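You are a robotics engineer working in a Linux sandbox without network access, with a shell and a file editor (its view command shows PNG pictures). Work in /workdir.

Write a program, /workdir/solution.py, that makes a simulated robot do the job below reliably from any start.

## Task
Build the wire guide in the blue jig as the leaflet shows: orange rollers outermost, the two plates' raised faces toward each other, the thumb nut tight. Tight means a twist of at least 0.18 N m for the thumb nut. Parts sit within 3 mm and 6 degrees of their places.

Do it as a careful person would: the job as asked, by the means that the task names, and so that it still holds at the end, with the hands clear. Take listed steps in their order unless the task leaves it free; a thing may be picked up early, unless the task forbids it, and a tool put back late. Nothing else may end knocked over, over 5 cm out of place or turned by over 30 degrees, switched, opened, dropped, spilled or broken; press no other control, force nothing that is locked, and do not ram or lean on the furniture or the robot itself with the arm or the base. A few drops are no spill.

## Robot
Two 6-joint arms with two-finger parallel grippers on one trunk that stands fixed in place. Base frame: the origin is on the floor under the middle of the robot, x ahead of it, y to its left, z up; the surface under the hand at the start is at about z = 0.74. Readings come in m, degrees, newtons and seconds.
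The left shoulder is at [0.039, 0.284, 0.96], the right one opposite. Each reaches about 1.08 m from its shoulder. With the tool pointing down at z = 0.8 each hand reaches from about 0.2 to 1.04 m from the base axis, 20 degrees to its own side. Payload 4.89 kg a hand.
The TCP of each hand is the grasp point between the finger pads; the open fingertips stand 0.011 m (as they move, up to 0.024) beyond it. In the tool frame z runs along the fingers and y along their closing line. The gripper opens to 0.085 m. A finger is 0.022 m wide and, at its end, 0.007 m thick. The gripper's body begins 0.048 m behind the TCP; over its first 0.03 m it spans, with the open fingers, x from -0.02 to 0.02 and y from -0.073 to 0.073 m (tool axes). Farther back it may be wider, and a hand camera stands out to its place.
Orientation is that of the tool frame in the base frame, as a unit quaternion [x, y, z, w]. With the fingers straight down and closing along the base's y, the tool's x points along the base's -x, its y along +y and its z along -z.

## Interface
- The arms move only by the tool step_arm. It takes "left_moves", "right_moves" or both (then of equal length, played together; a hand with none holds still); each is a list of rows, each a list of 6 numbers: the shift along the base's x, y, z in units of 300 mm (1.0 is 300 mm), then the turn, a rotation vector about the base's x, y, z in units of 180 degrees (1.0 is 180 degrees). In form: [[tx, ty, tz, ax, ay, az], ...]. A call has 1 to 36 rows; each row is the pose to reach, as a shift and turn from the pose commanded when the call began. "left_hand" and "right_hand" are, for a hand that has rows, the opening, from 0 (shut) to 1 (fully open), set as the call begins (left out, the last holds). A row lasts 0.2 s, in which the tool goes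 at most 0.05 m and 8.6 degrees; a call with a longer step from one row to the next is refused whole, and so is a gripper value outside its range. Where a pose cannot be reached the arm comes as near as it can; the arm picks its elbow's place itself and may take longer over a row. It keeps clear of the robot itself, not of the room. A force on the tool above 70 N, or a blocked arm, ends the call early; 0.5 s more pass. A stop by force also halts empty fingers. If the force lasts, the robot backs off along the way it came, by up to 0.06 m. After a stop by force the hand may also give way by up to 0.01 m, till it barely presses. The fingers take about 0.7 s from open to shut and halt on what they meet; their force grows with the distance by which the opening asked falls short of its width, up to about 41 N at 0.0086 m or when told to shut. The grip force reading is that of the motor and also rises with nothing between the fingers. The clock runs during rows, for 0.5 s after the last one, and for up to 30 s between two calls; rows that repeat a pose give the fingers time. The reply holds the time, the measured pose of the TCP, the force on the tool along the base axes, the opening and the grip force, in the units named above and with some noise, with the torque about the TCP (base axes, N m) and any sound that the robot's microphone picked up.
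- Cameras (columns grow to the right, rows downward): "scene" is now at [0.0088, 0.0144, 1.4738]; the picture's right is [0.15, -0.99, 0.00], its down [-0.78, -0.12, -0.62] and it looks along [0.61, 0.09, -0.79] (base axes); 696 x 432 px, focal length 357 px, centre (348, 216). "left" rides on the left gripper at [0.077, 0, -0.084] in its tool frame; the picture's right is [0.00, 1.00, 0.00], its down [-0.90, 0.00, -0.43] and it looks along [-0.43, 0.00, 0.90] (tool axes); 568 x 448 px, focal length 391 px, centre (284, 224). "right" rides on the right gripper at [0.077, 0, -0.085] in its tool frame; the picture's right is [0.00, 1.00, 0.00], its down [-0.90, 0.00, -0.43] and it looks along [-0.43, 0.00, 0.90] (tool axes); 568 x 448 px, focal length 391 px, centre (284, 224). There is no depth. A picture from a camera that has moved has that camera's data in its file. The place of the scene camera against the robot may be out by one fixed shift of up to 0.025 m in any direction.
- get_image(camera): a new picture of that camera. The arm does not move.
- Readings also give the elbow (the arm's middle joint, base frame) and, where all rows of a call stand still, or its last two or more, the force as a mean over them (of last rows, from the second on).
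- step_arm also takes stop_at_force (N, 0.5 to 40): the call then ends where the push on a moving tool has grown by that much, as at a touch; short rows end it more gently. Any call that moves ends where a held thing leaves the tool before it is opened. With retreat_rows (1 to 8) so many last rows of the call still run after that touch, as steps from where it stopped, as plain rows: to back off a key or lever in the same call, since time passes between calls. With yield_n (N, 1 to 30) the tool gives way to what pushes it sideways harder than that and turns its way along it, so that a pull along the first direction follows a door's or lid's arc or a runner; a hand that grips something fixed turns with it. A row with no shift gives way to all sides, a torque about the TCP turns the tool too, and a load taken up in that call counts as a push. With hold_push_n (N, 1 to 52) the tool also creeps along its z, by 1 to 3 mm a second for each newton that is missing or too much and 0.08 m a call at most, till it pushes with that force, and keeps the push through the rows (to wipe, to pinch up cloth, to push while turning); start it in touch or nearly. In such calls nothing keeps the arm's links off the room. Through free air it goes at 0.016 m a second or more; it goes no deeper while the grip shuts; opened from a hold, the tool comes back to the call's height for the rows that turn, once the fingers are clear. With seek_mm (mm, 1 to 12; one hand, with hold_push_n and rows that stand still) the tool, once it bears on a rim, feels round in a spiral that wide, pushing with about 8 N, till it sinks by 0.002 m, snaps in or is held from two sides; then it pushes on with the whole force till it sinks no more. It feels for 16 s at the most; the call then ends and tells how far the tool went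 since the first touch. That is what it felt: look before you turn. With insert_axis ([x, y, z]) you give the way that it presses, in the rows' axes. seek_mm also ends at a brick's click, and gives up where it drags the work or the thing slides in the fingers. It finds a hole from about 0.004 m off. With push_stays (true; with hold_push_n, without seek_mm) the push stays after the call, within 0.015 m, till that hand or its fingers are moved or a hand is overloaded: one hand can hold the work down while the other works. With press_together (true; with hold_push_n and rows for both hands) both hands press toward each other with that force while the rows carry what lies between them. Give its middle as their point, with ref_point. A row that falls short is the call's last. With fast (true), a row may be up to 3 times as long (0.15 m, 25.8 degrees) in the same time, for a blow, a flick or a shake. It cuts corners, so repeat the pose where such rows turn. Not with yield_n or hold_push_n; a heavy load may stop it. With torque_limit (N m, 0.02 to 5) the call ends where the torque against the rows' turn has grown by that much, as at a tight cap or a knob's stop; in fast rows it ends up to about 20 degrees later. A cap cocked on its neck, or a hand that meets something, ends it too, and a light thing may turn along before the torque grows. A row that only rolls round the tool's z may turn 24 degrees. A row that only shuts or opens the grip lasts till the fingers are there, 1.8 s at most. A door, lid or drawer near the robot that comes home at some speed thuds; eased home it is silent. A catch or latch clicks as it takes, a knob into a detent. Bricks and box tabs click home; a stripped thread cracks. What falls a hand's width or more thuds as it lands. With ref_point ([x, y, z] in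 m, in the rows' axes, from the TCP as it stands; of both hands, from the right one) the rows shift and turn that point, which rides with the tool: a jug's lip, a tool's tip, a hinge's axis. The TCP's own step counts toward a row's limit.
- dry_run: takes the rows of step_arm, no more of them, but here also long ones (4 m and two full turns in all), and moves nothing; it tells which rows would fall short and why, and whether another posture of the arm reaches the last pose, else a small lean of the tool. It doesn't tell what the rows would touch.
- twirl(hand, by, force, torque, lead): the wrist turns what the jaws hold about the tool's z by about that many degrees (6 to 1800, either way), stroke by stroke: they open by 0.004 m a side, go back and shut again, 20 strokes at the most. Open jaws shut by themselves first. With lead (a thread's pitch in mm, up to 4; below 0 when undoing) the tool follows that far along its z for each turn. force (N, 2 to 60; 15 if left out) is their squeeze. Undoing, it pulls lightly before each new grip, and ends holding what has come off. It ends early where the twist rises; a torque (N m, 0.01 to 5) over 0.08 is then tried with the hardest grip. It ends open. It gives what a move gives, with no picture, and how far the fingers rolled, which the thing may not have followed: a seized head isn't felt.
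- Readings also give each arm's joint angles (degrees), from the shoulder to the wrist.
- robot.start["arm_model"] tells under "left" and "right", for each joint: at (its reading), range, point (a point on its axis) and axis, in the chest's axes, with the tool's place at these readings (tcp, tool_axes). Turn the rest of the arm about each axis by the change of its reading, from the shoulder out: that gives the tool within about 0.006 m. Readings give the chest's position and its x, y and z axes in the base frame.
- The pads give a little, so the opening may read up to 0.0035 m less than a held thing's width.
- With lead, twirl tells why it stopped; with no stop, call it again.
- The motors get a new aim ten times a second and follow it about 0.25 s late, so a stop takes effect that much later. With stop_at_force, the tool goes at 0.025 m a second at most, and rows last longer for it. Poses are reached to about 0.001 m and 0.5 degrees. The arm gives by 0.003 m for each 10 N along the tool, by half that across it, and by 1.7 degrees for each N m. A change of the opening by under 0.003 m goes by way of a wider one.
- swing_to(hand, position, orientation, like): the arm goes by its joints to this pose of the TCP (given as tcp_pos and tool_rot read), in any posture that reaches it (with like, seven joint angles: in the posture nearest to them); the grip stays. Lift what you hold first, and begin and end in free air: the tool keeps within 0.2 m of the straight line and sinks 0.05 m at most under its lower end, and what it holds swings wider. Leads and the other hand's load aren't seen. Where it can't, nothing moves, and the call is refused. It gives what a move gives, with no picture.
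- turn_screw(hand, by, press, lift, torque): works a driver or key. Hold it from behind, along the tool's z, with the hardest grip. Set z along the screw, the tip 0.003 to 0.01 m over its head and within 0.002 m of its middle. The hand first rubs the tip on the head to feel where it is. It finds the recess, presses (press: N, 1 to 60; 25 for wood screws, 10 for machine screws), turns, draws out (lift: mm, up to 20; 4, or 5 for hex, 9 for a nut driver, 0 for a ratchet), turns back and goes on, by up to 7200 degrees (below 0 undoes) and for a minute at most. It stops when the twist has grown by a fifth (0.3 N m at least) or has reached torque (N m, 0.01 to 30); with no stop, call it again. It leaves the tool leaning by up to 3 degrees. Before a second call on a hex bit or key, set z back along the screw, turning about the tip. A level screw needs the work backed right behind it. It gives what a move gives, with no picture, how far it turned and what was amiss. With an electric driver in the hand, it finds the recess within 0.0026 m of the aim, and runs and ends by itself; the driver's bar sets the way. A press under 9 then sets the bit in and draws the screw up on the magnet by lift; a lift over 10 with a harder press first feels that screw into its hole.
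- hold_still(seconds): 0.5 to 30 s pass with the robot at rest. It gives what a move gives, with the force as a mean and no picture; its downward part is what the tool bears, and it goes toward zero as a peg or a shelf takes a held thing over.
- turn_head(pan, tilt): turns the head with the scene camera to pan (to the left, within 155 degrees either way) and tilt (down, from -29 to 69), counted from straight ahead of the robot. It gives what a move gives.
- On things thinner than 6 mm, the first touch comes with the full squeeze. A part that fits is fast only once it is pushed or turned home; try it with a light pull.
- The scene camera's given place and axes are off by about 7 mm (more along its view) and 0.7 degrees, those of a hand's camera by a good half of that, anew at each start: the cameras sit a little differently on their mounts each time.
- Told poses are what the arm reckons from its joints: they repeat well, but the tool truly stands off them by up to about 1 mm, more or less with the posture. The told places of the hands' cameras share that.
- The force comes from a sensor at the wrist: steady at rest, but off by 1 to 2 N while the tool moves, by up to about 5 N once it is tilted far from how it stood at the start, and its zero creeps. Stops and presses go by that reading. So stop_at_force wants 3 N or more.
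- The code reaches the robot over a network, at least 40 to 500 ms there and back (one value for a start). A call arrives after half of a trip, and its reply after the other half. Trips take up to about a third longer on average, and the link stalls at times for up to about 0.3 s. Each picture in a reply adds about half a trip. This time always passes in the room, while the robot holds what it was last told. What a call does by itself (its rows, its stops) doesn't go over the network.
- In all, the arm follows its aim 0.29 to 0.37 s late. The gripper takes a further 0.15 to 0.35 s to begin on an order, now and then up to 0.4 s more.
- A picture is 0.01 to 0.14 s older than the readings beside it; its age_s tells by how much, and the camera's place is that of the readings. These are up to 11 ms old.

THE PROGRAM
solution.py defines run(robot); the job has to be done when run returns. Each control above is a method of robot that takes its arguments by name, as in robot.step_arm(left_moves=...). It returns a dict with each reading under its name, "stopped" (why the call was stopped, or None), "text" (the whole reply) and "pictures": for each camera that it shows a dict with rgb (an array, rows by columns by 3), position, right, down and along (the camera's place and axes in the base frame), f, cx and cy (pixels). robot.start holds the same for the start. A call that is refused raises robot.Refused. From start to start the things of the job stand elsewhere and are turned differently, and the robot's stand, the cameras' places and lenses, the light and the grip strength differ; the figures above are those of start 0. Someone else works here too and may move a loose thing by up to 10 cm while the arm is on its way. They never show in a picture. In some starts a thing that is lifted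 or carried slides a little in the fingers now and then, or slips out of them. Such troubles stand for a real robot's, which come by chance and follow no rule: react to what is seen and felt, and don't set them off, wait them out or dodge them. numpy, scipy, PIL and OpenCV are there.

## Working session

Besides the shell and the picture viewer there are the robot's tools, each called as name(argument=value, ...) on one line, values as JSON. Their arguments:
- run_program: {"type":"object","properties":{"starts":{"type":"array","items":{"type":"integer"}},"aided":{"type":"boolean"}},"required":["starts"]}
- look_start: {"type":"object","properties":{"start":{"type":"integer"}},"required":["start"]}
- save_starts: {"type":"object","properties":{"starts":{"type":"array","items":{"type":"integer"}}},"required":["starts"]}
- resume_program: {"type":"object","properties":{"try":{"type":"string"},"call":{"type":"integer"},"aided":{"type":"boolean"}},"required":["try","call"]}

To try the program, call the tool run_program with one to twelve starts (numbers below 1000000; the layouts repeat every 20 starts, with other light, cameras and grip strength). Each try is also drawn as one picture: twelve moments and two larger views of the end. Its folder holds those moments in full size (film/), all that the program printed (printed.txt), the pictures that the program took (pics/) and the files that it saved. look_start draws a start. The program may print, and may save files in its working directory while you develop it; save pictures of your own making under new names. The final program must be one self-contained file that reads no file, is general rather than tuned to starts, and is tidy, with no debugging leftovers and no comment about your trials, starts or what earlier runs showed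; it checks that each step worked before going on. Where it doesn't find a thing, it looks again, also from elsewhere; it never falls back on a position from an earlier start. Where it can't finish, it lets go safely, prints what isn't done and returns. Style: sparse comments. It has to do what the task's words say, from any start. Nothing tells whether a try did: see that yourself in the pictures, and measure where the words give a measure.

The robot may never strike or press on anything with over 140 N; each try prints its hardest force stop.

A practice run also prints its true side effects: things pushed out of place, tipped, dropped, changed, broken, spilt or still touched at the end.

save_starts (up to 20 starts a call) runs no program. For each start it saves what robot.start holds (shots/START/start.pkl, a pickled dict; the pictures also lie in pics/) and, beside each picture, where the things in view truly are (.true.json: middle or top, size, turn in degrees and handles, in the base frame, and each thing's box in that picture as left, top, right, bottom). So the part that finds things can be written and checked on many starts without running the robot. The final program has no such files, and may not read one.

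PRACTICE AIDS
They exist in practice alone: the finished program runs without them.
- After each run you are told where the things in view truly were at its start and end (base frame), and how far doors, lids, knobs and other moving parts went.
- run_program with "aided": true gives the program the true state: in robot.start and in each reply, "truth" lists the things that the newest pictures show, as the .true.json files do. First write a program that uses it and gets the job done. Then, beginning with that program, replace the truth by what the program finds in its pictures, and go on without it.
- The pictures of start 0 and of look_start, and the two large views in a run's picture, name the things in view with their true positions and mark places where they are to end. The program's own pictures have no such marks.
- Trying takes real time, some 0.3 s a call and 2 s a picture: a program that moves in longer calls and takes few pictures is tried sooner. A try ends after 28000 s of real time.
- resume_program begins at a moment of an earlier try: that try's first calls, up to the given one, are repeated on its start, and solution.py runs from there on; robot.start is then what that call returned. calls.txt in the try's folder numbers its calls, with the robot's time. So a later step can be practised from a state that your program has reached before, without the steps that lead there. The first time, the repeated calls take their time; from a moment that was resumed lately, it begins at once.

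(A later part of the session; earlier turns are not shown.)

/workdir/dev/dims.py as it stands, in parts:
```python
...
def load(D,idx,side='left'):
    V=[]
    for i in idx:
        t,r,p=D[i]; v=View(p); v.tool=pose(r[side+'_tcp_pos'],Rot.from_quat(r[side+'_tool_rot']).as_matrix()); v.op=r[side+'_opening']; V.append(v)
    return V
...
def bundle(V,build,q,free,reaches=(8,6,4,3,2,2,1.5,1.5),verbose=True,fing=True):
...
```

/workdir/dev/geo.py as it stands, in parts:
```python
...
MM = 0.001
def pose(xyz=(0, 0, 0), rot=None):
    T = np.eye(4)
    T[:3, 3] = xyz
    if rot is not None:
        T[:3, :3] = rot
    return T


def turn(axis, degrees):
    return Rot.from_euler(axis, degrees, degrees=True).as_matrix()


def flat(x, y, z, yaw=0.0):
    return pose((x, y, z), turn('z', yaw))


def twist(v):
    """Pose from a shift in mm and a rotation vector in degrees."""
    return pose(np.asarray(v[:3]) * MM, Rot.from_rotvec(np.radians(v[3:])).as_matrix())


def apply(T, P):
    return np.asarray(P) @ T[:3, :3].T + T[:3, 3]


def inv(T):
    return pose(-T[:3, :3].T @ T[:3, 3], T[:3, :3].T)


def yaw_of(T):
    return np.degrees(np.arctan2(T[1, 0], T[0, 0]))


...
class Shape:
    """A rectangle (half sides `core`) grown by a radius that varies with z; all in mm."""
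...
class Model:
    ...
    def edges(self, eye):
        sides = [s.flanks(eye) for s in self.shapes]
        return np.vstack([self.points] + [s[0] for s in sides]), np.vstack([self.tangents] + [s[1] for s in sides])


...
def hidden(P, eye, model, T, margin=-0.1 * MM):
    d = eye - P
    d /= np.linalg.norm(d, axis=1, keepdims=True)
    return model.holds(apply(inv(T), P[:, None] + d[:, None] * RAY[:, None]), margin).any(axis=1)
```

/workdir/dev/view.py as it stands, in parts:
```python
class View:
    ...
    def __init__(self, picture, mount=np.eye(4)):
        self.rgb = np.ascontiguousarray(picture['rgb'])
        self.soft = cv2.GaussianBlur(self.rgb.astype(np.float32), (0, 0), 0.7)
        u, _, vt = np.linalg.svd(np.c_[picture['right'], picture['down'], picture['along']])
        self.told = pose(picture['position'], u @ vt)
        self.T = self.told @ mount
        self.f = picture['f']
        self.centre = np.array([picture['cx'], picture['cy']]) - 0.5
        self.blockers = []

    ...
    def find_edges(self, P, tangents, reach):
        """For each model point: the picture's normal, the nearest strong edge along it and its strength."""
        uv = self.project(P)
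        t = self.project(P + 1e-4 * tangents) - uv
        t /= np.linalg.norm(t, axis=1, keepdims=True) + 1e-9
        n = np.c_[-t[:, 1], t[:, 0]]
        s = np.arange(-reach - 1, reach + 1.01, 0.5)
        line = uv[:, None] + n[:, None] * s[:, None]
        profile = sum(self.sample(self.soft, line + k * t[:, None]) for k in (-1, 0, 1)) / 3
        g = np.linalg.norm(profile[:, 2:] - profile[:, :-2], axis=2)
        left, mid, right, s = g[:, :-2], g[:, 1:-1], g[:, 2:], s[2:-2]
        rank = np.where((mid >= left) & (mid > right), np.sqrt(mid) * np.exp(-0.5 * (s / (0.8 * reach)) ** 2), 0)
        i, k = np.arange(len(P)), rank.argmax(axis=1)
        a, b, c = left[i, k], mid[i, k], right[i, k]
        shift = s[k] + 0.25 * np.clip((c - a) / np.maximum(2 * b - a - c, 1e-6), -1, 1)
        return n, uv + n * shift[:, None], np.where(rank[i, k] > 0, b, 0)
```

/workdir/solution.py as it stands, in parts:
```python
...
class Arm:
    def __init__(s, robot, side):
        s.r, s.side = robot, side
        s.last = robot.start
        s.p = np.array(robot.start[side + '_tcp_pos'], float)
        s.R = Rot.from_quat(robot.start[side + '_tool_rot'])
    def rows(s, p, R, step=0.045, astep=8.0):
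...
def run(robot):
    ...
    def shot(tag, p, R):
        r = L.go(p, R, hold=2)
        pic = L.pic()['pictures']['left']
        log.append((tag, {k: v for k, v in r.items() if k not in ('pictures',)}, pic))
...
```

View /workdir/tmp/a.png

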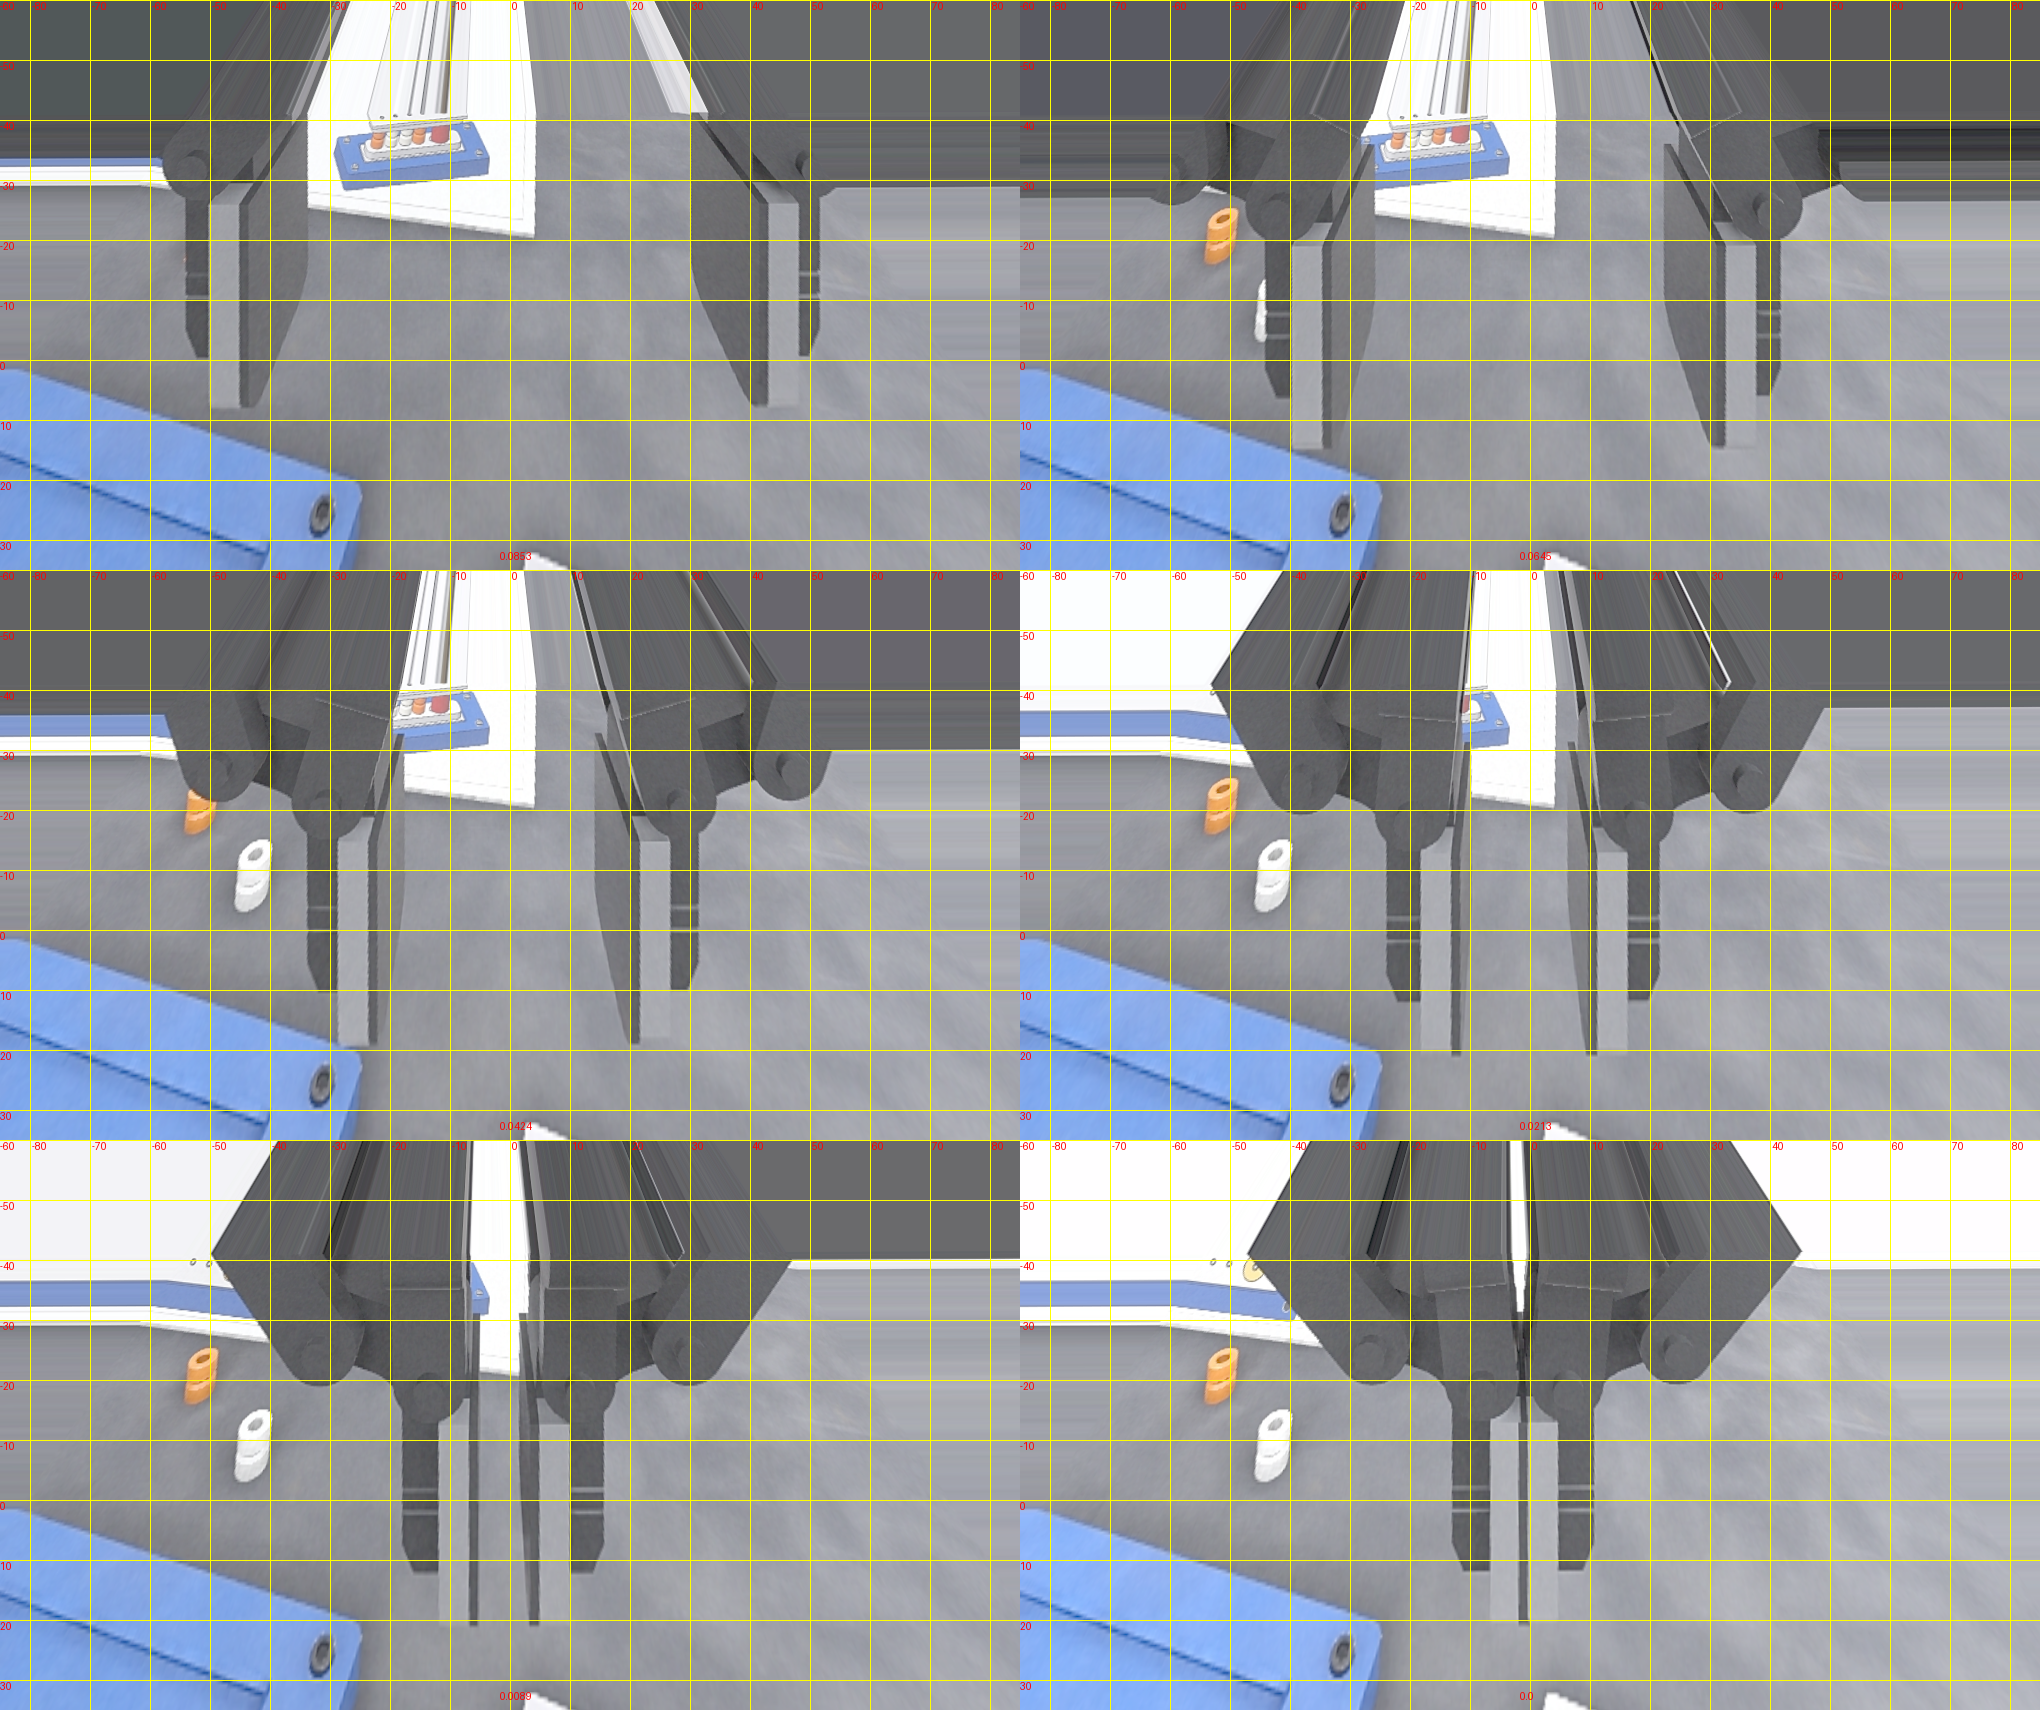

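```bash
cd /workdir; cat > tmp/t.py <<'EOF'
exec(open('dev/dims.py').read())
D=pickle.load(open('runs/003_start0/data0.pkl','rb'))
V=load(D,range(0,43))
for v,d in zip(V,D):
    X=inv(v.tool)@v.told
    print((X[:3,3]/MM).round(2),np.degrees(Rot.from_matrix(X[:3,:3]).as_rotvec()).round(2),d[2]['age_s'],d[1]['left_contact_force'],d[1]['left_moment'])
EOF
python3 tmp/t.py
```

```text
[ 77.02  -0.62 -84.75] [-19.91 -20.13  88.41] 0.032 [0.3, -0.2, 0.0] [0.03, 0.06, 0.02]
[ 77.69  -0.38 -84.66] [-19.9  -20.01  88.4 ] 0.037 [0.7, -1.0, 0.4] [0.13, 0.12, 0.02]
[ 77.64   0.26 -84.47] [-19.88 -20.03  88.51] 0.042 [-0.5, 0.0, 0.6] [0.02, -0.06, 0.01]
[ 77.36   0.81 -84.44] [-19.91 -19.88  88.49] 0.037 [-0.2, -0.4, 0.7] [0.07, 0.0, 0.0]
[ 77.3   -0.47 -84.38] [-19.91 -19.98  88.31] 0.017 [0.1, -1.4, -0.8] [0.16, 0.05, 0.01]
[ 76.98  -0.88 -84.55] [-19.96 -20.05  88.34] 0.045 [-0.5, -0.9, -0.3] [0.12, -0.05, 0.01]
[ 76.41  -0.87 -84.32] [-20.02 -19.99  88.42] 0.036 [0.0, -0.6, 0.1] [0.1, 0.03, 0.01]
[ 76.04  -0.21 -84.29] [-20.02 -20.05  88.45] 0.041 [0.0, -0.2, 0.6] [0.02, 0.02, 0.02]
[ 76.14   0.34 -84.34] [-20.04 -19.91  88.4 ] 0.026 [0.6, -0.3, -0.1] [0.06, 0.11, 0.0]
[ 76.15  -0.45 -84.08] [-20.06 -20.07  88.42] 0.03 [0.7, -1.2, 0.3] [0.17, 0.1, 0.0]
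[ 76.93  -0.97 -84.46] [-20.05 -20.11  88.38] 0.024 [1.5, -0.2, 1.1] [0.04, 0.25, -0.07]
[ 77.45  -0.99 -84.22] [-20.06 -20.1   88.35] 0.023 [0.1, -0.4, -0.1] [0.06, 0.02, 0.02]
[ 7.766e+01 -8.000e-02 -8.451e+01] [-19.94 -19.9   88.41] 0.019 [0.0, -0.8, 1.1] [0.11, 0.02, 0.01]
[ 76.92  -0.83 -84.43] [-20.04 -20.15  88.34] 0.045 [-1.3, -0.5, 0.3] [0.08, -0.17, 0.02]
[ 7.591e+01 -4.000e-02 -8.440e+01] [-20.01 -20.    88.46] 0.048 [0.3, -0.1, 0.0] [0.01, 0.06, 0.02]
[ 76.83  -0.92 -84.3 ] [-20.   -20.07  88.41] 0.028 [0.3, -0.5, 0.2] [0.1, 0.01, -0.03]
[ 77.65  -0.23 -84.37] [-19.91 -20.06  88.42] 0.033 [-0.1, 0.1, 0.6] [0.01, 0.0, 0.02]
[ 77.13   0.92 -84.24] [-19.86 -19.86  88.41] 0.036 [0.5, -0.2, 0.9] [0.05, 0.08, 0.01]
[ 77.73  -0.26 -84.34] [-19.94 -19.99  88.42] 0.039 [-0.2, -0.5, 0.1] [0.07, 0.0, 0.07]
[ 76.56  -0.9  -84.29] [-20.07 -20.1   88.34] 0.042 [-0.9, -0.2, 0.5] [0.05, -0.1, 0.02]
[ 77.47  -0.65 -84.76] [-19.95 -19.96  88.35] 0.032 [-0.8, 0.4, 0.8] [-0.07, -0.07, -0.16]
[ 76.89  -0.68 -84.28] [-20.12 -20.07  88.41] 0.025 [1.0, -1.6, 1.0] [0.26, 0.14, 0.02]
[ 77.16  -0.81 -84.61] [-19.92 -20.06  88.36] 0.019 [0.6, -0.1, 0.5] [0.03, 0.09, 0.03]
[ 75.76  -0.11 -84.21] [-20.07 -20.08  88.43] 0.022 [-0.2, 0.2, 0.4] [-0.02, -0.02, 0.03]
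[ 76.32  -0.88 -84.23] [-20.03 -20.03  88.39] 0.027 [-0.9, -0.2, 0.1] [0.03, -0.11, -0.01]
[ 76.69  -0.66 -84.02] [-20.07 -20.11  88.42] 0.031 [0.7, -1.5, 0.5] [0.22, 0.09, 0.03]
[ 77.26  -1.   -84.21] [-19.98 -20.02  88.37] 0.047 [0.2, -0.8, 0.8] [0.12, 0.04, 0.02]
[ 76.06  -0.31 -84.22] [-20.13 -20.07  88.43] 0.05 [-0.5, 0.3, 0.5] [-0.03, -0.05, 0.03]
[ 76.43  -0.61 -84.7 ] [-20.01 -19.98  88.43] 0.032 [-0.1, 0.1, 0.0] [0.01, -0.01, 0.03]
[ 76.46  -0.69 -84.01] [-20.05 -20.08  88.35] 0.046 [1.2, -1.4, 0.5] [0.19, 0.15, 0.0]
[ 77.04  -0.85 -84.17] [-19.95 -20.18  88.37] 0.034 [0.1, -0.5, 0.2] [0.09, 0.03, -0.01]
[ 76.42  -0.78 -84.48] [-20.04 -19.96  88.42] 0.039 [0.9, -0.7, 1.2] [0.11, 0.14, 0.0]
[ 75.91  -0.09 -84.36] [-20.05 -19.87  88.44] 0.024 [0.3, -0.7, 0.4] [0.1, 0.04, 0.02]
[ 77.56  -0.16 -84.57] [-19.94 -20.09  88.43] 0.03 [0.5, -0.6, 0.2] [0.09, 0.07, 0.02]
[ 77.01  -0.99 -84.57] [-19.97 -20.08  88.41] 0.02 [-0.3, -0.4, 0.2] [0.06, -0.03, 0.03]
[ 77.44  -0.86 -84.35] [-20.12 -20.01  88.31] 0.018 [0.1, -0.5, 0.8] [0.08, 0.05, -0.03]
[ 76.67  -0.93 -84.53] [-19.97 -20.03  88.44] 0.024 [1.0, -0.2, 1.5] [0.08, 0.21, -0.1]
[ 76.94  -1.17 -84.31] [-20.07 -20.    88.38] 0.041 [0.0, -0.7, 0.7] [0.09, 0.02, 0.02]
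[ 76.94  -1.17 -84.31] [-20.07 -20.    88.38] 0.04 [-0.2, -0.4, 0.9] [0.06, -0.01, 0.01]
[ 76.94  -1.17 -84.31] [-20.08 -20.    88.38] 0.039 [-0.1, -0.2, 0.6] [0.03, 0.0, 0.0]
[ 76.94  -1.17 -84.31] [-20.07 -20.    88.38] 0.027 [-0.2, -0.2, 0.3] [0.05, -0.02, 0.0]
[ 76.94  -1.17 -84.31] [-20.07 -20.01  88.38] 0.05 [0.1, -0.5, 0.7] [0.07, 0.01, 0.01]
[ 76.94  -1.17 -84.31] [-20.07 -20.01  88.38] 0.039 [0.0, -0.6, 0.5] [0.11, 0.01, 0.01]
```

```bash
cd /workdir; cat > tmp/t.py <<'EOF'
exec(open('dev/dims.py').read())
D=pickle.load(open('runs/003_start0/data0.pkl','rb'))
JIG=Model(Shape([(0,6),(20,6)],core=(99,36)),Shape([(16,.3),(18,.3),(20,2.3)],core=(74.1,19.1),cut=True,rims=[2]))
PL=Model(Shape([(0,2),(4,2)],core=(72,17)),Shape([(4,9.4),(12,9.4)],core=(61.6,6.2)),Shape([(0,2.75),(9,2.75),(12,5.55)],at=(-40.4,0),core=(10.6,0),cut=True),*[Shape([(0,2.6),(9.1,2.6),(12,5.4)],at=(h,0),cut=True) for h in(-8,12,34,55)])
ST=Model(Shape([(0,4.4),(20,4.4)],core=(93.6,13.6)))
N=pose(np.array([76.85,0,-84.35])*MM,Rot.from_rotvec(np.radians([-20,-20,88.41])).as_matrix())
for mode in ('cam','tcp','mix'):
    print(mode)
    def ld(idx):
        V=load(D,idx)
        for v in V:
            if mode=='tcp': v.told=v.tool@N
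            if mode=='mix': v.told=pose(v.tool[:3,3],v.told[:3,:3]@N[:3,:3].T)@N
        return V
    def mk(m,flip=0):
        return lambda q,v:[(m,flat(q['x']*MM,q['y']*MM,q['z']*MM,0)@twist([0,0,0,q['a'],q['b'],0])@flat(0,0,0,q['yaw'])@pose(rot=turn('x',flip)))]
    q=dict(mx=-2.74,my=1.37,mz=-2.06,ma=0.07,mb=0.02,mc=0.19,x=660.2,y=129.8,z=740.3,yaw=-90,a=0,b=0)
    q=bundle(ld(range(1,11)),mk(JIG),q,list(q),(4,3,2,2,1.5))
    for m,idx,s,fl in [(PL,range(11,16),(680,378,752,-86),180),(PL,range(16,22),(480,71.5,740,-39.5),0),(ST,range(30,37),(752,-140.5,740.3,-81.8),0)]:
        q.update(zip(('x','y','z','yaw'),s))
        bundle(ld(idx),mk(m,fl),q,['x','y','z','yaw','a','b'],(4,3,2,2,1.5))
EOF
python3 tmp/t.py
```

```text
cam
rms [0.32 0.22 0.15 0.12 0.25 0.16 0.34 0.35 0.22 0.23]
mx=-2.72(0.04), my=1.22(0.05), mz=-2.17(0.03), ma=0.04(0.01), mb=0.02(0.01), mc=0.10(0.02), x=660.20(0.01), y=129.42(0.01), z=740.25(0.03), yaw=-90.03(0.02), a=-0.09(0.01), b=-0.19(0.02)
rms [0.5  0.37 0.5  0.37 0.39]
x=679.69(0.01), y=377.69(0.01), z=752.17(0.01), yaw=-85.68(0.01), a=-0.02(0.02), b=-0.29(0.04)
rms [0.22 0.48 0.36 0.3  0.26 0.37]
x=480.24(0.01), y=70.80(0.01), z=740.14(0.01), yaw=-39.47(0.01), a=-0.06(0.03), b=-0.22(0.02)
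rms [0.21 0.22 0.18 0.34 0.19 0.22 0.2 ]
x=752.38(0.01), y=-141.18(0.02), z=740.54(0.02), yaw=-81.67(0.01), a=-0.04(0.02), b=-0.24(0.04)
tcp
rms [0.25 0.24 0.3  0.27 0.18 0.27 0.22 0.18 0.18 0.19]
mx=-2.81(0.05), my=1.16(0.05), mz=-2.04(0.03), ma=0.05(0.01), mb=0.00(0.01), mc=0.13(0.02), x=660.30(0.01), y=130.36(0.01), z=740.01(0.03), yaw=-90.05(0.02), a=-0.02(0.01), b=-0.10(0.02)
rms [0.36 0.47 0.48 0.38 0.39]
x=679.66(0.01), y=378.61(0.01), z=752.06(0.01), yaw=-85.64(0.01), a=0.02(0.02), b=-0.11(0.04)
rms [0.29 0.34 0.36 0.26 0.25 0.26]
x=480.33(0.01), y=71.69(0.01), z=740.20(0.01), yaw=-39.41(0.01), a=0.02(0.03), b=0.01(0.02)
rms [0.27 0.21 0.18 0.27 0.27 0.2  0.2 ]
x=752.35(0.01), y=-140.34(0.02), z=740.71(0.02), yaw=-81.72(0.01), a=-0.01(0.02), b=-0.09(0.04)
mix
rms [0.25 0.18 0.27 0.28 0.2  0.25 0.28 0.21 0.18 0.2 ]
mx=-2.81(0.05), my=1.13(0.05), mz=-2.12(0.03), ma=0.02(0.01), mb=0.01(0.01), mc=0.15(0.02), x=660.37(0.01), y=130.28(0.01), z=740.11(0.03), yaw=-90.08(0.02), a=-0.09(0.01), b=-0.17(0.02)
rms [0.35 0.4  0.45 0.42 0.35]
x=679.73(0.01), y=378.58(0.01), z=752.13(0.01), yaw=-85.65(0.01), a=0.01(0.02), b=-0.26(0.04)
rms [0.26 0.31 0.34 0.24 0.23 0.23]
x=480.40(0.01), y=71.64(0.01), z=740.24(0.01), yaw=-39.42(0.01), a=-0.02(0.03), b=-0.09(0.02)
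rms [0.22 0.25 0.17 0.23 0.19 0.39 0.22]
x=752.53(0.01), y=-140.36(0.02), z=740.68(0.02), yaw=-81.72(0.01), a=-0.01(0.02), b=-0.20(0.04)
```

```bash
cd /workdir; cat > dev/core1.py <<'EOF'


TABLE = 0.74
HOLES = (-8, 12, 34, 55)
BOLT_AT = -40.4

JIG = Model(Shape([(0, 6), (20, 6)], core=(99, 36)),
            Shape([(16, 0.3), (18, 0.3), (20, 2.3)], core=(74.1, 19.1), cut=True, rims=[2]),
            *[Shape([(20, 4.85), (22.5, 4.85)], at=(x, y)) for x in (-91.9, 91.9) for y in (-30, 30)])
PLATE = Model(Shape([(0, 2), (4, 2)], core=(72, 17)),
              Shape([(4, 9.4), (12, 9.4)], core=(61.6, 6.2)),
              Shape([(0.0, 3.1), (0.4, 2.75), (9, 2.75), (12, 5.55)], at=(BOLT_AT, 0), core=(10.6, 0), cut=True, rims=[1, 2, 3]),
              *[Shape([(0, 3), (0.4, 2.6), (9.1, 2.6), (12, 5.4)], at=(x, 0), cut=True, rims=[1, 2, 3]) for x in HOLES])
STAND = Model(Shape([(0, 4.4), (20, 4.4)], core=(93.6, 13.6)),
              Shape([(12, 0.3), (19, 0.3), (20, 1.4)], at=(-80, 0), core=(6, 6), cut=True, rims=[2]),
              *[Shape([(4, 4.3), (19, 4.3), (20, 5.35)], at=(x, 0), cut=True, rims=[2]) for x in (-40, 0, 40, 80)])
BOLT = Model(Shape([(0, 0.3), (5, 0.3)], core=(5.7, 5.7)), Shape([(5, 2.45), (62, 2.45), (63, 1.6)], rims=[1]))
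PIN = Model(Shape([(0, 1.8), (0.7, 2.4), (9.4, 2.4), (11, 3.95), (39, 3.95), (40.6, 2.4), (49.3, 2.4), (50, 1.8)], rims=[1, 3, 4, 5, 6]))
ROLLER = Model(Shape([(0, 8.5), (0.5, 9), (9.5, 9), (12, 7.4), (14.5, 9), (23.5, 9), (24, 8.5)], rims=[1, 2, 4, 5]),
               Shape([(0, 4.9), (0.9, 4.2), (23.1, 4.2), (24, 4.9)], cut=True))
SPACER = Model(Shape([(0, 12.4), (0.5, 12.9), (25.5, 12.9), (26, 12.4)], rims=[1, 2]),
               Shape([(0, 4), (1.3, 2.8), (24.7, 2.8), (26, 4)], cut=True))
NUT = Model(Shape([(0, 6), (5, 6)], rims=[]), Shape([(5, 13.2), (15.5, 13.2), (16, 12.5)], rims=[0, 2]),
            Shape([(0, 2.3), (15, 2.3), (16, 3.2)], cut=True, rims=[2]))


def tip_reach(opening):
    return float(np.interp(opening, [0, 0.021, 0.042, 0.064, 0.085], [24, 24, 22.2, 17.8, 11])) * MM


def finger_model(opening):
    half, tip = opening / MM / 2, tip_reach(opening) / MM
    parts = [(tip - 38, tip, 11, half, half + 7.5), (tip - 40, tip - 11, 7, half + 7, half + 13),
             (-70, tip - 37, 19, half + 2, half + 20), (-70, tip - 41, 14, half + 20, max(half + 36, 52))]
    return Model(*[Shape([(z0, 0.01), (z1, 0.01)], at=(0, s * (y0 + y1) / 2), core=(x, (y1 - y0) / 2), rims=[])
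                   for z0, z1, x, y0, y1 in parts for s in (-1, 1)])


class View:
    """A picture and the pose T of its camera."""

    def __init__(self, picture, T):
        self.rgb = np.ascontiguousarray(picture['rgb'])
        self.soft = cv2.GaussianBlur(self.rgb.astype(np.float32), (0, 0), 0.7)
        self.T, self.f = T, picture['f']
        self.centre = np.array([picture['cx'], picture['cy']]) - 0.5
        self.tool, self.opening = None, 0.0

    @property
    def eye(self):
        return self.T[:3, 3]

    def project(self, P):
        Q = apply(inv(self.T), P)
        return self.centre + self.f * Q[..., :2] / np.maximum(Q[..., 2:], 1e-3)

    def on_plane(self, uv, z):
        d = np.concatenate([(np.asarray(uv, float) - self.centre) / self.f, np.ones(np.shape(uv)[:-1] + (1,))], -1)
        d = d @ self.T[:3, :3].T
        return self.eye + d * (z - self.eye[2]) / np.minimum(d[..., 2:], -1e-3)

    def framed(self, uv, border=4):
        return np.all((uv > border) & (uv < np.array(self.rgb.shape[1::-1]) - 1 - border), axis=-1)

    def sample(self, image, uv):
        uv = uv.astype(np.float32)
        return cv2.remap(image, uv[..., 0], uv[..., 1], cv2.INTER_LINEAR, borderMode=cv2.BORDER_REPLICATE)

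    def sees(self, P, others=(), margin=2 * MM):
        ok = self.framed(self.project(P))
        if self.tool is not None:
            far = np.linalg.norm(P - self.eye, axis=1, keepdims=True)
            near = self.eye + (P - self.eye) * np.minimum(1, 0.145 / far)
            ok &= ~hidden(near, self.eye, finger_model(self.opening), self.tool, margin)
        for model, T in others:
            ok &= ~hidden(P, self.eye, model, T)
        return ok

    def visible_edges(self, model, T, others=(), margin=2 * MM):
        P, tangents = model.edges(apply(inv(T), self.eye))
        ok = self.sees(apply(T, P), [(model, T), *others], margin)
        return P[ok], tangents[ok]

    def find_edges(self, P, tangents, reach):
        """For each model point: the picture's normal, the nearest strong edge along it and its strength."""
        uv = self.project(P)
        t = self.project(P + 1e-4 * tangents) - uv
        t /= np.linalg.norm(t, axis=1, keepdims=True) + 1e-9
        n = np.c_[-t[:, 1], t[:, 0]]
        s = np.arange(-reach - 1, reach + 1.01, 0.5)
        line = uv[:, None] + n[:, None] * s[:, None]
        profile = sum(self.sample(self.soft, line + k * t[:, None]) for k in (-1, 0, 1)) / 3
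        g = np.linalg.norm(profile[:, 2:] - profile[:, :-2], axis=2)
        left, mid, right, s = g[:, :-2], g[:, 1:-1], g[:, 2:], s[2:-2]
        rank = np.where((mid >= left) & (mid > right), np.sqrt(mid) * np.exp(-0.5 * (s / (0.8 * reach)) ** 2), 0)
        i, k = np.arange(len(P)), rank.argmax(axis=1)
        a, b, c = left[i, k], mid[i, k], right[i, k]
        shift = s[k] + 0.25 * np.clip((c - a) / np.maximum(2 * b - a - c, 1e-6), -1, 1)
        return n, uv + n * shift[:, None], np.where(rank[i, k] > 0, b, 0)


def solve(views, model, place, spread, reaches, others=(), margin=2 * MM):
    """Finds x so that the model at place(x, view) lies on the edges. Returns x and the share of edges met."""
    spread = np.asarray(spread, float)
    x, free, share = np.zeros(len(spread)), np.flatnonzero(spread), 0.0
    for reach in reaches:
        H, b, met = np.diag(1 / spread[free] ** 2), x[free] / spread[free] ** 2, []
        for view in views:
            T = place(x, view)
            P, tangents = view.visible_edges(model, T, others, margin)
            if len(P) < 8:
                continue
            n, target, strength = view.find_edges(apply(T, P), tangents @ T[:3, :3].T, reach)
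            miss = lambda at: ((view.project(apply(place(at, view), P)) - target) * n).sum(axis=1)
            r = miss(x)
            J = np.array([(miss(x + 0.01 * np.eye(len(x))[k]) - r) / 0.01 for k in free]).reshape(len(free), len(r))
            w = np.clip((strength - 4) / 16, 0, 1) / (1 + (r / (0.35 * reach)) ** 2)
            H, b = H + (J * w) @ J.T, b + (J * w) @ r
            met.append((np.abs(r) < 1) & (strength > 6))
        if not met:
            return x, 0.0
        x[free] -= np.linalg.solve(H, b)
        share = float(np.concatenate(met).mean())
    return x, share


def fit(views, model, T, spread, reaches=(5, 4, 3, 2, 2, 1.5), frame=None, **more):
    """Refines the pose T; spread tells how far it may shift (mm) and turn (degrees) in `frame`."""
    frame = pose(T[:3, 3]) if frame is None else frame
    local = inv(frame) @ T
    x, share = solve(views, model, lambda x, view: frame @ twist(x) @ local, spread, reaches, **more)
    return frame @ twist(x) @ local, share


DOWN = pose(rot=turn('y', 180))


def hand_pose(xyz, yaw, lean=0.0):
    """Fingers down, the camera looking toward yaw; lean tips the fingers that way too."""
    return pose(xyz, turn('z', yaw) @ turn('y', -lean)) @ DOWN


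def hand_yaw(T):
    return np.degrees(np.arctan2(-T[0, 1], T[1, 1]))


def camera_pose(picture):
    u, _, vt = np.linalg.svd(np.c_[picture['right'], picture['down'], picture['along']])
    return pose(picture['position'], u @ vt)


class Hand:
    def __init__(self, robot, side):
        self.robot, self.side = robot, side
        self.read(robot.start)
        self.mount = inv(self.T) @ camera_pose(robot.start['pictures'][side])

    def read(self, reply):
        get = lambda name: reply[f'{self.side}_{name}']
        self.T = pose(get('tcp_pos'), Rot.from_quat(get('tool_rot')).as_matrix())
        self.force, self.opening = np.array(get('contact_force')), get('opening')
        self.reply = reply
        return reply['stopped']

    def play(self, poses, opening=None, **options):
        rows = [[*((T[:3, 3] - self.T[:3, 3]) / 0.3), *(Rot.from_matrix(T[:3, :3] @ self.T[:3, :3].T).as_rotvec() / np.pi)]
                for T in poses]
        if opening is not None:
            options[f'{self.side}_hand'] = float(np.clip(opening / 0.085, 0, 1))
        return self.read(self.robot.step_arm(**{f'{self.side}_moves': np.array(rows).tolist()}, **options))

    def path(self, A, B, step):
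        ya, yb = hand_yaw(A), hand_yaw(B)
        Ra = turn('z', -ya) @ A[:3, :3]
        tip = Rot.from_matrix(turn('z', -yb) @ B[:3, :3] @ Ra.T).as_rotvec()
        count = int(max(1, np.ceil(np.linalg.norm(B[:3, 3] - A[:3, 3]) / step),
                        np.ceil(np.hypot(yb - ya, np.degrees(np.linalg.norm(tip))) / 7.5)))
        return [pose(A[:3, 3] + s * (B[:3, 3] - A[:3, 3]),
                     turn('z', ya + s * (yb - ya)) @ Rot.from_rotvec(s * tip).as_matrix() @ Ra)
                for s in np.arange(1, count + 1) / count]

    def move(self, *goals, step=0.04, opening=None, rest=0, **options):
        poses, at = [], self.T
        for goal in goals:
            poses += self.path(at, goal, step)
            at = goal
        poses += [at] * rest
        size = 36 if np.ptp([hand_yaw(T) for T in [self.T] + poses]) < 160 else 21
        for k in range(0, len(poses), size):
            stopped = self.play(poses[k:k + size], opening, **options)
            if stopped:
                return stopped
            opening = None
        return None

    def settle(self, goal):
        for _ in range(3):
            self.move(goal, rest=1)
            if np.linalg.norm(self.T[:3, 3] - goal[:3, 3]) < 0.2 * MM:
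                break

    def grip(self, opening):
        before = self.opening
        self.play([self.T] * 3, opening)

    def look(self):
        view = View(self.robot.get_image(camera=self.side)['pictures'][self.side], self.T @ self.mount)
        view.tool, view.opening = self.T, self.opening
        return view


def raised(T, dz):
    return pose((0, 0, dz)) @ T
EOF
cat > dev/exp1.py <<'EOF'

import pickle, time
LOG = []
def rep(h, tag):
    r = h.reply; s = h.side
    print(f"{r['t']:.1f} {tag}: pos {np.round(h.T[:3,3]*1000,1)} yaw {hand_yaw(h.T):.1f} F {r[s+'_contact_force']} M {r[s+'_moment']} op {h.opening*1000:.1f} gf {r[s+'_gripper_force']} stop {r['stopped']}", [l for l in r['text'].split('\n') if not any(l.startswith(k) for k in ('t:', 'left', 'right', 'chest', 'head'))])

def run(robot):
    L = Hand(robot, 'left')
    def look(tag, h=L, **kw):
        r = robot.get_image(camera=h.side); pic = r['pictures'][h.side]
        view = View(pic, h.T @ h.mount); view.tool, view.opening = h.T, h.opening
        LOG.append(dict(tag=tag, pic=pic, tool=h.T, opening=h.opening, mount=h.mount, truth=r.get('truth'), **kw))
        return view
    try:
        main(robot, L, look)
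    finally:
        pickle.dump(LOG, open('log.pkl', 'wb'))

def main(robot, L, look):
    truth = robot.start['truth']
    jig = flat(0.6603, 0.1303, TABLE, -90)
    views = []
    for yaw, lean in [(10, -15), (80, 0), (-100, 0), (-45, 15)]:
        g = hand_pose((0.66, 0.13, 0.85), yaw, lean)
        L.move(g, rest=1); L.settle(g); rep(L, 'cal')
        views.append(look('cal'))
    def place(x, v):
        return v.T @ inv(v.tool @ L.mount @ twist(x[:6])) @ jig @ twist(x[6:])
    x, share = solve(views, JIG, place, [5, 5, 5, 1, 1, 1, 5, 5, 1, 0, 0, 2], (14, 12, 10, 8, 6, 4, 3, 2, 2, 1.5))
    L.mount = L.mount @ twist(x[:6]); jig = jig @ twist(x[6:])
    print(x.round(2), share, jig[:3, 3], yaw_of(jig))
    Z = jig[2, 3]

    def carry(name, model, T, width, tip_h, pick_yaw, goal, place_yaw, entry, sym=True, lean=0):
        tcp = T[:3, 3].copy(); tcp[2] = tip_h + tip_reach(width)
        G = hand_pose(tcp, pick_yaw, lean)
        held = inv(G) @ T
        L.move(hand_pose((*L.T[:2, 3], 0.89), hand_yaw(L.T)), hand_pose((*tcp[:2], 0.89), pick_yaw, lean), opening=width + 0.014)
        L.move(raised(G, 0.03)); L.settle(raised(G, 0.03))
        L.move(G, step=0.004, stop_at_force=8); rep(L, name + ' down'); L.settle(G)
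        look(name + ' before', held=inv(L.T) @ T)
        held = inv(L.T) @ T
        L.grip(0); rep(L, name + ' grip'); L.grip(0); rep(L, name + ' grip2')
        L.move(raised(G, 0.025), step=0.005, rest=2); rep(L, name + ' lifted'); look(name + ' lifted', held=held)
        P = hand_pose(goal[:3, 3] - (hand_pose((0, 0, 0), place_yaw, lean)[:3, :3] @ held[:3, 3]), place_yaw, lean)
        top = Z + 0.088 + (G[2, 3] - T[2, 3]) + (0.012 if T[2, 2] < 0 else 0)
        L.move(raised(G, top - G[2, 3]), raised(P, top - P[2, 3]), step=0.03); rep(L, name + ' carried')
        L.move(raised(P, entry + 0.003)); L.settle(raised(P, entry + 0.003)); rep(L, name + ' above'); look(name + ' above', held=held)
        L.move(raised(P, -0.0015), step=0.0015, stop_at_force=8, rest=2); rep(L, name + ' in')
        print('   short by', round((L.T[2, 3] - P[2, 3]) * 1000, 2), 'side', np.round((L.T[:2, 3] - P[:2, 3]) * 1000, 2))
        look(name + ' in', held=held)
        if name == 'nut':
            return
        L.grip(width + 0.008); rep(L, name + ' open')
        L.move(raised(P, 0.04), step=0.01, rest=2); look(name + ' done', goal=goal)

    def find(name, model, T, spread, yaw, h=0.075):
        g = hand_pose((*T[:2, 3], Z + h), yaw)
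        L.move(hand_pose((*L.T[:2, 3], 0.89), hand_yaw(L.T)), hand_pose((*T[:2, 3], 0.89), yaw), opening=0.085); L.move(g); L.settle(g)
        v = look(name + ' find', T=T)
        T2, share = fit([v], model, T, spread)
        print(name, 'found', np.round((T2[:3, 3] - T[:3, 3]) * 1000, 2), round(yaw_of(T2) - yaw_of(T), 2), share)
        return T2
    th = lambda n: [t for t in truth if t['name'] == n]
    at = lambda t, z=0: flat(*t['centre'][:2], Z + z, t['yaw'])
    S = at(th('axle stand')[0])
    S = S @ flat(-0.04, 0, 0)
    g = hand_pose((*S[:2, 3], Z + 0.115), -30)
    L.move(raised(L.T, 0.04), g); L.settle(g)
    S, share = fit([look('stand')], STAND, at(th('axle stand')[0]), [5, 5, 1, 0, 0, 3]); print('stand', S[:3, 3], yaw_of(S), share)
    sy, jy = yaw_of(S), yaw_of(jig)
    B = S @ flat(-0.08, 0, 0.012)
    carry('bolt', BOLT, B, 0.005, B[2, 3] + 0.038, sy + 90, jig @ flat(BOLT_AT * MM, 0, 0.011), jy + 90, 0.006)
    t = [t for t in th('rail plate') if t['tilt'] == 0][0]
    T = find('plate1', PLATE, at(t), [5, 5, 0.5, 0, 0, 3], t['yaw'])
    carry('plate1', PLATE, T, 0.0312, T[2, 3] + 0.005, yaw_of(T), jig @ flat(0, 0, 0.016), jy, 0.058)
    for k in range(4):
        T = S @ flat((k - 1) * 0.04, 0, 0.004)
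        carry(f'pin{k}', PIN, T, 0.008, T[2, 3] + 0.024, -40, jig @ flat(HOLES[k] * MM, 0, 0.016), jy, 0.012, lean=0 if k < 2 else 17)
    rollers = [th('orange roller')[0], *th('white roller'), th('orange roller')[1]]
    for k, t in enumerate(rollers):
        yaw = -45 if k != 1 else -135
        T = find(f'roller{k}', ROLLER, at(t), [5, 5, 0.3, 0, 0, 0], yaw)
        carry(f'roller{k}', ROLLER, T, 0.018, T[2, 3] + 0.006, yaw, jig @ flat(HOLES[k] * MM, 0, 0.028), jy, 0.038)
    T = find('spacer', SPACER, at(th('spacer')[0]), [5, 5, 0.3, 0, 0, 0], -45)
    carry('spacer', SPACER, T, 0.026, T[2, 3] + 0.006, -45, jig @ flat(BOLT_AT * MM, 0, 0.028), jy, 0.046)
    t = [t for t in th('rail plate') if t['tilt'] == 180][0]
    flip = pose(rot=turn('x', 180))
    T = find('plate2', PLATE, at(t, 0.012) @ flip, [5, 5, 0.5, 0, 0, 3], t['yaw'])
    carry('plate2', PLATE, T, 0.038, T[2, 3] - 0.009, yaw_of(T), jig @ flat(0, 0, 0.066) @ flip, jy, 0.020)
    R = Hand(robot, 'right')
    t = th('thumb nut')[0]
    L.move(hand_pose((0.6, 0.3, 0.9), 0))
    G = hand_pose((*t['centre'][:2], Z + 0.004 + 0.0235), 100)
    R.move(raised(G, 0.12), opening=0.04); R.settle(raised(G, 0.03)); R.settle(G); R.grip(0); R.grip(0); rep(R, 'relay')
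    P = hand_pose((0.55, -0.05, G[2, 3]), 60)
    R.move(raised(G, 0.09), raised(P, 0.09), raised(P, 0.005)); R.move(raised(P, -0.001), step=0.0015, stop_at_force=8); rep(R, 'relay down')
    R.grip(0.04); R.move(raised(P, 0.1), hand_pose((0.5, -0.4, 0.95), 0))
    T = find('nut', NUT, flat(0.55, -0.05, Z), [5, 5, 0.3, 0, 0, 0], -45)
    carry('nut', NUT, T, 0.0265, T[2, 3] + 0.004, -45, jig @ flat(BOLT_AT * MM, 0, 0.072), 0, 0.003)
EOF
cat dev/geo.py dev/core1.py dev/exp1.py > solution.py
```

```text
(no output)
```

run_program(starts=[0], aided=true)

```text
start 0: the program ran to its end; ended at 544 s after 396 calls; force stops 2, the hardest at 72 N; side effects: none; picture: runs/004_start0/film.png
truly, at the start (base frame, m): square head bolt middle [0.741, -0.061, 0.783], turned -82.0 degrees; rail plate middle [0.48, 0.072, 0.746], turned -39.0 degrees; rail plate middle [0.68, 0.378, 0.746], turned -86.0 degrees; axle pin middle [0.746, -0.101, 0.769], turned -82.0 degrees; orange roller middle [0.631, -0.194, 0.752], turned 94.0 degrees; white roller middle [0.611, 0.244, 0.752], turned 40.0 degrees; axle pin middle [0.758, -0.18, 0.769], turned -82.0 degrees; white roller middle [0.762, 0.13, 0.752], turned -55.0 degrees; axle pin middle [0.764, -0.219, 0.769], turned -82.0 degrees; orange roller middle [0.795, 0.059, 0.752], turned 30.0 degrees; spacer middle [0.552, -0.173, 0.753], turned -125.0 degrees; thumb nut middle [0.831, -0.184, 0.748], turned -77.0 degrees; leaflet middle [0.94, 0.086, 0.873], turned -94.0 degrees; axle stand middle [0.752, -0.14, 0.75], turned -82.0 degrees
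truly, at the end (base frame, m): rail plate middle [0.66, 0.13, 0.762], turned -90.0 degrees; rail plate middle [0.66, 0.131, 0.8], turned -90.0 degrees; axle pin middle [0.66, 0.138, 0.781], turned -139.0 degrees; orange roller middle [0.66, 0.138, 0.78], turned 49.0 degrees; axle pin middle [0.66, 0.118, 0.781], turned -127.0 degrees; white roller middle [0.807, 0.125, 0.749], turned -78.0 degrees; axle pin middle [0.66, 0.096, 0.781], turned -131.0 degrees; white roller middle [0.66, 0.096, 0.78], turned -100.0 degrees; axle pin middle [0.66, 0.076, 0.781], turned -131.0 degrees; orange roller middle [0.66, 0.075, 0.78], turned -16.0 degrees; spacer middle [0.66, 0.17, 0.781], turned -169.0 degrees; thumb nut middle [0.572, 0.036, 0.748], turned -120.0 degrees; leaflet middle [0.94, 0.086, 0.873], turned -94.0 degrees; axle stand middle [0.752, -0.14, 0.75], turned -82.0 degrees
the hardest at 72 N']
465.9 plate2 grip2: pos [680.1 378.5 765.6] yaw -85.5 F [-0.3, -1.2, 2.3] M [0.28, 0.13, 0.06] op 38.1 gf 41.3 stop None ['stops so far: 2, the hardest at 72 N']
468.0 plate2 lifted: pos [679.8 378.4 790.3] yaw -86.0 F [0.3, -0.6, -1.7] M [0.09, 0.05, 0.01] op 38.1 gf 41.2 stop None ['stops so far: 2, the hardest at 72 N']
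471.2 plate2 carried: pos [660.  130.6 853.7] yaw -89.8 F [-0.1, -0.8, -1.1] M [0.12, 0.01, 0.02] op 38.1 gf 40.4 stop None ['stops so far: 2, the hardest at 72 N']
473.3 plate2 above: pos [660.4 130.6 842.8] yaw -90.3 F [0.3, -0.3, -1.2] M [0.03, 0.05, 0.03] op 38.1 gf 40.3 stop None ['stops so far: 2, the hardest at 72 N']
477.9 plate2 in: pos [660.4 130.8 819.4] yaw -90.3 F [0.6, -1.0, 1.9] M [0.16, 0.1, 0.02] op 38.1 gf 40.8 stop None ['stops so far: 2, the hardest at 72 N']
   short by -0.51 side [-0.09  0.12]
479.5 plate2 open: pos [660.4 130.7 818.2] yaw -90.3 F [0.3, -1.1, 0.5] M [0.15, 0.05, 0.02] op 45.9 gf 0.0 stop None ['stops so far: 2, the hardest at 72 N']
498.8 relay: pos [ 830.4 -184.3  768.9] yaw 99.8 F [-0.6, -0.7, 1.0] M [0.12, -0.08, -0.01] op 25.7 gf 40.9 stop None ['stops so far: 2, the hardest at 72 N']
503.8 relay down: pos [550.8 -50.1 769. ] yaw 60.1 F [-2.3, -1.0, 5.8] M [-0.03, 0.03, 0.04] op 25.7 gf 40.7 stop None ['stops so far: 2, the hardest at 72 N']
nut found [0. 0. 0.] 0.0 0.0
525.1 nut down: pos [549.4 -50.5 767.4] yaw -44.6 F [0.2, -1.4, 0.7] M [0.19, 0.05, 0.0] op 40.5 gf 0.0 stop None ['stops so far: 2, the hardest at 72 N']
530.5 nut grip: pos [550.3 -50.  767.8] yaw -45.0 F [0.6, 0.0, 0.1] M [0.0, 0.1, 0.02] op 0.0 gf 28.3 stop None ['stops so far: 2, the hardest at 72 N']
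531.9 nut grip2: pos [550.3 -50.  767.8] yaw -45.0 F [1.0, 0.1, 0.1] M [-0.03, 0.16, 0.0] op 0.0 gf 28.7 stop None ['stops so far: 2, the hardest at 72 N']
534.2 nut lifted: pos [550.5 -50.1 793. ] yaw -45.0 F [0.2, -1.0, 0.7] M [0.13, 0.03, -0.01] op 0.0 gf 28.7 stop None ['stops so far: 2, the hardest at 72 N']
537.4 nut carried: pos [660.  171.  856.2] yaw 0.2 F [-0.3, -0.7, 1.1] M [0.08, -0.02, 0.01] op 0.0 gf 28.7 stop None ['stops so far: 2, the hardest at 72 N']
541.7 nut above: pos [659.9 170.9 845.2] yaw -0.5 F [0.0, -0.4, 0.5] M [0.06, 0.03, 0.01] op 0.0 gf 28.3 stop None ['stops so far: 2, the hardest at 72 N']
543.9 nut in: pos [660.8 171.2 839.1] yaw 0.2 F [-0.3, -0.4, 0.5] M [0.04, -0.03, 0.0] op 0.0 gf 28.4 stop None ['stops so far: 2, the hardest at 72 N']
   short by -0.7 side [0.31 0.26]
```

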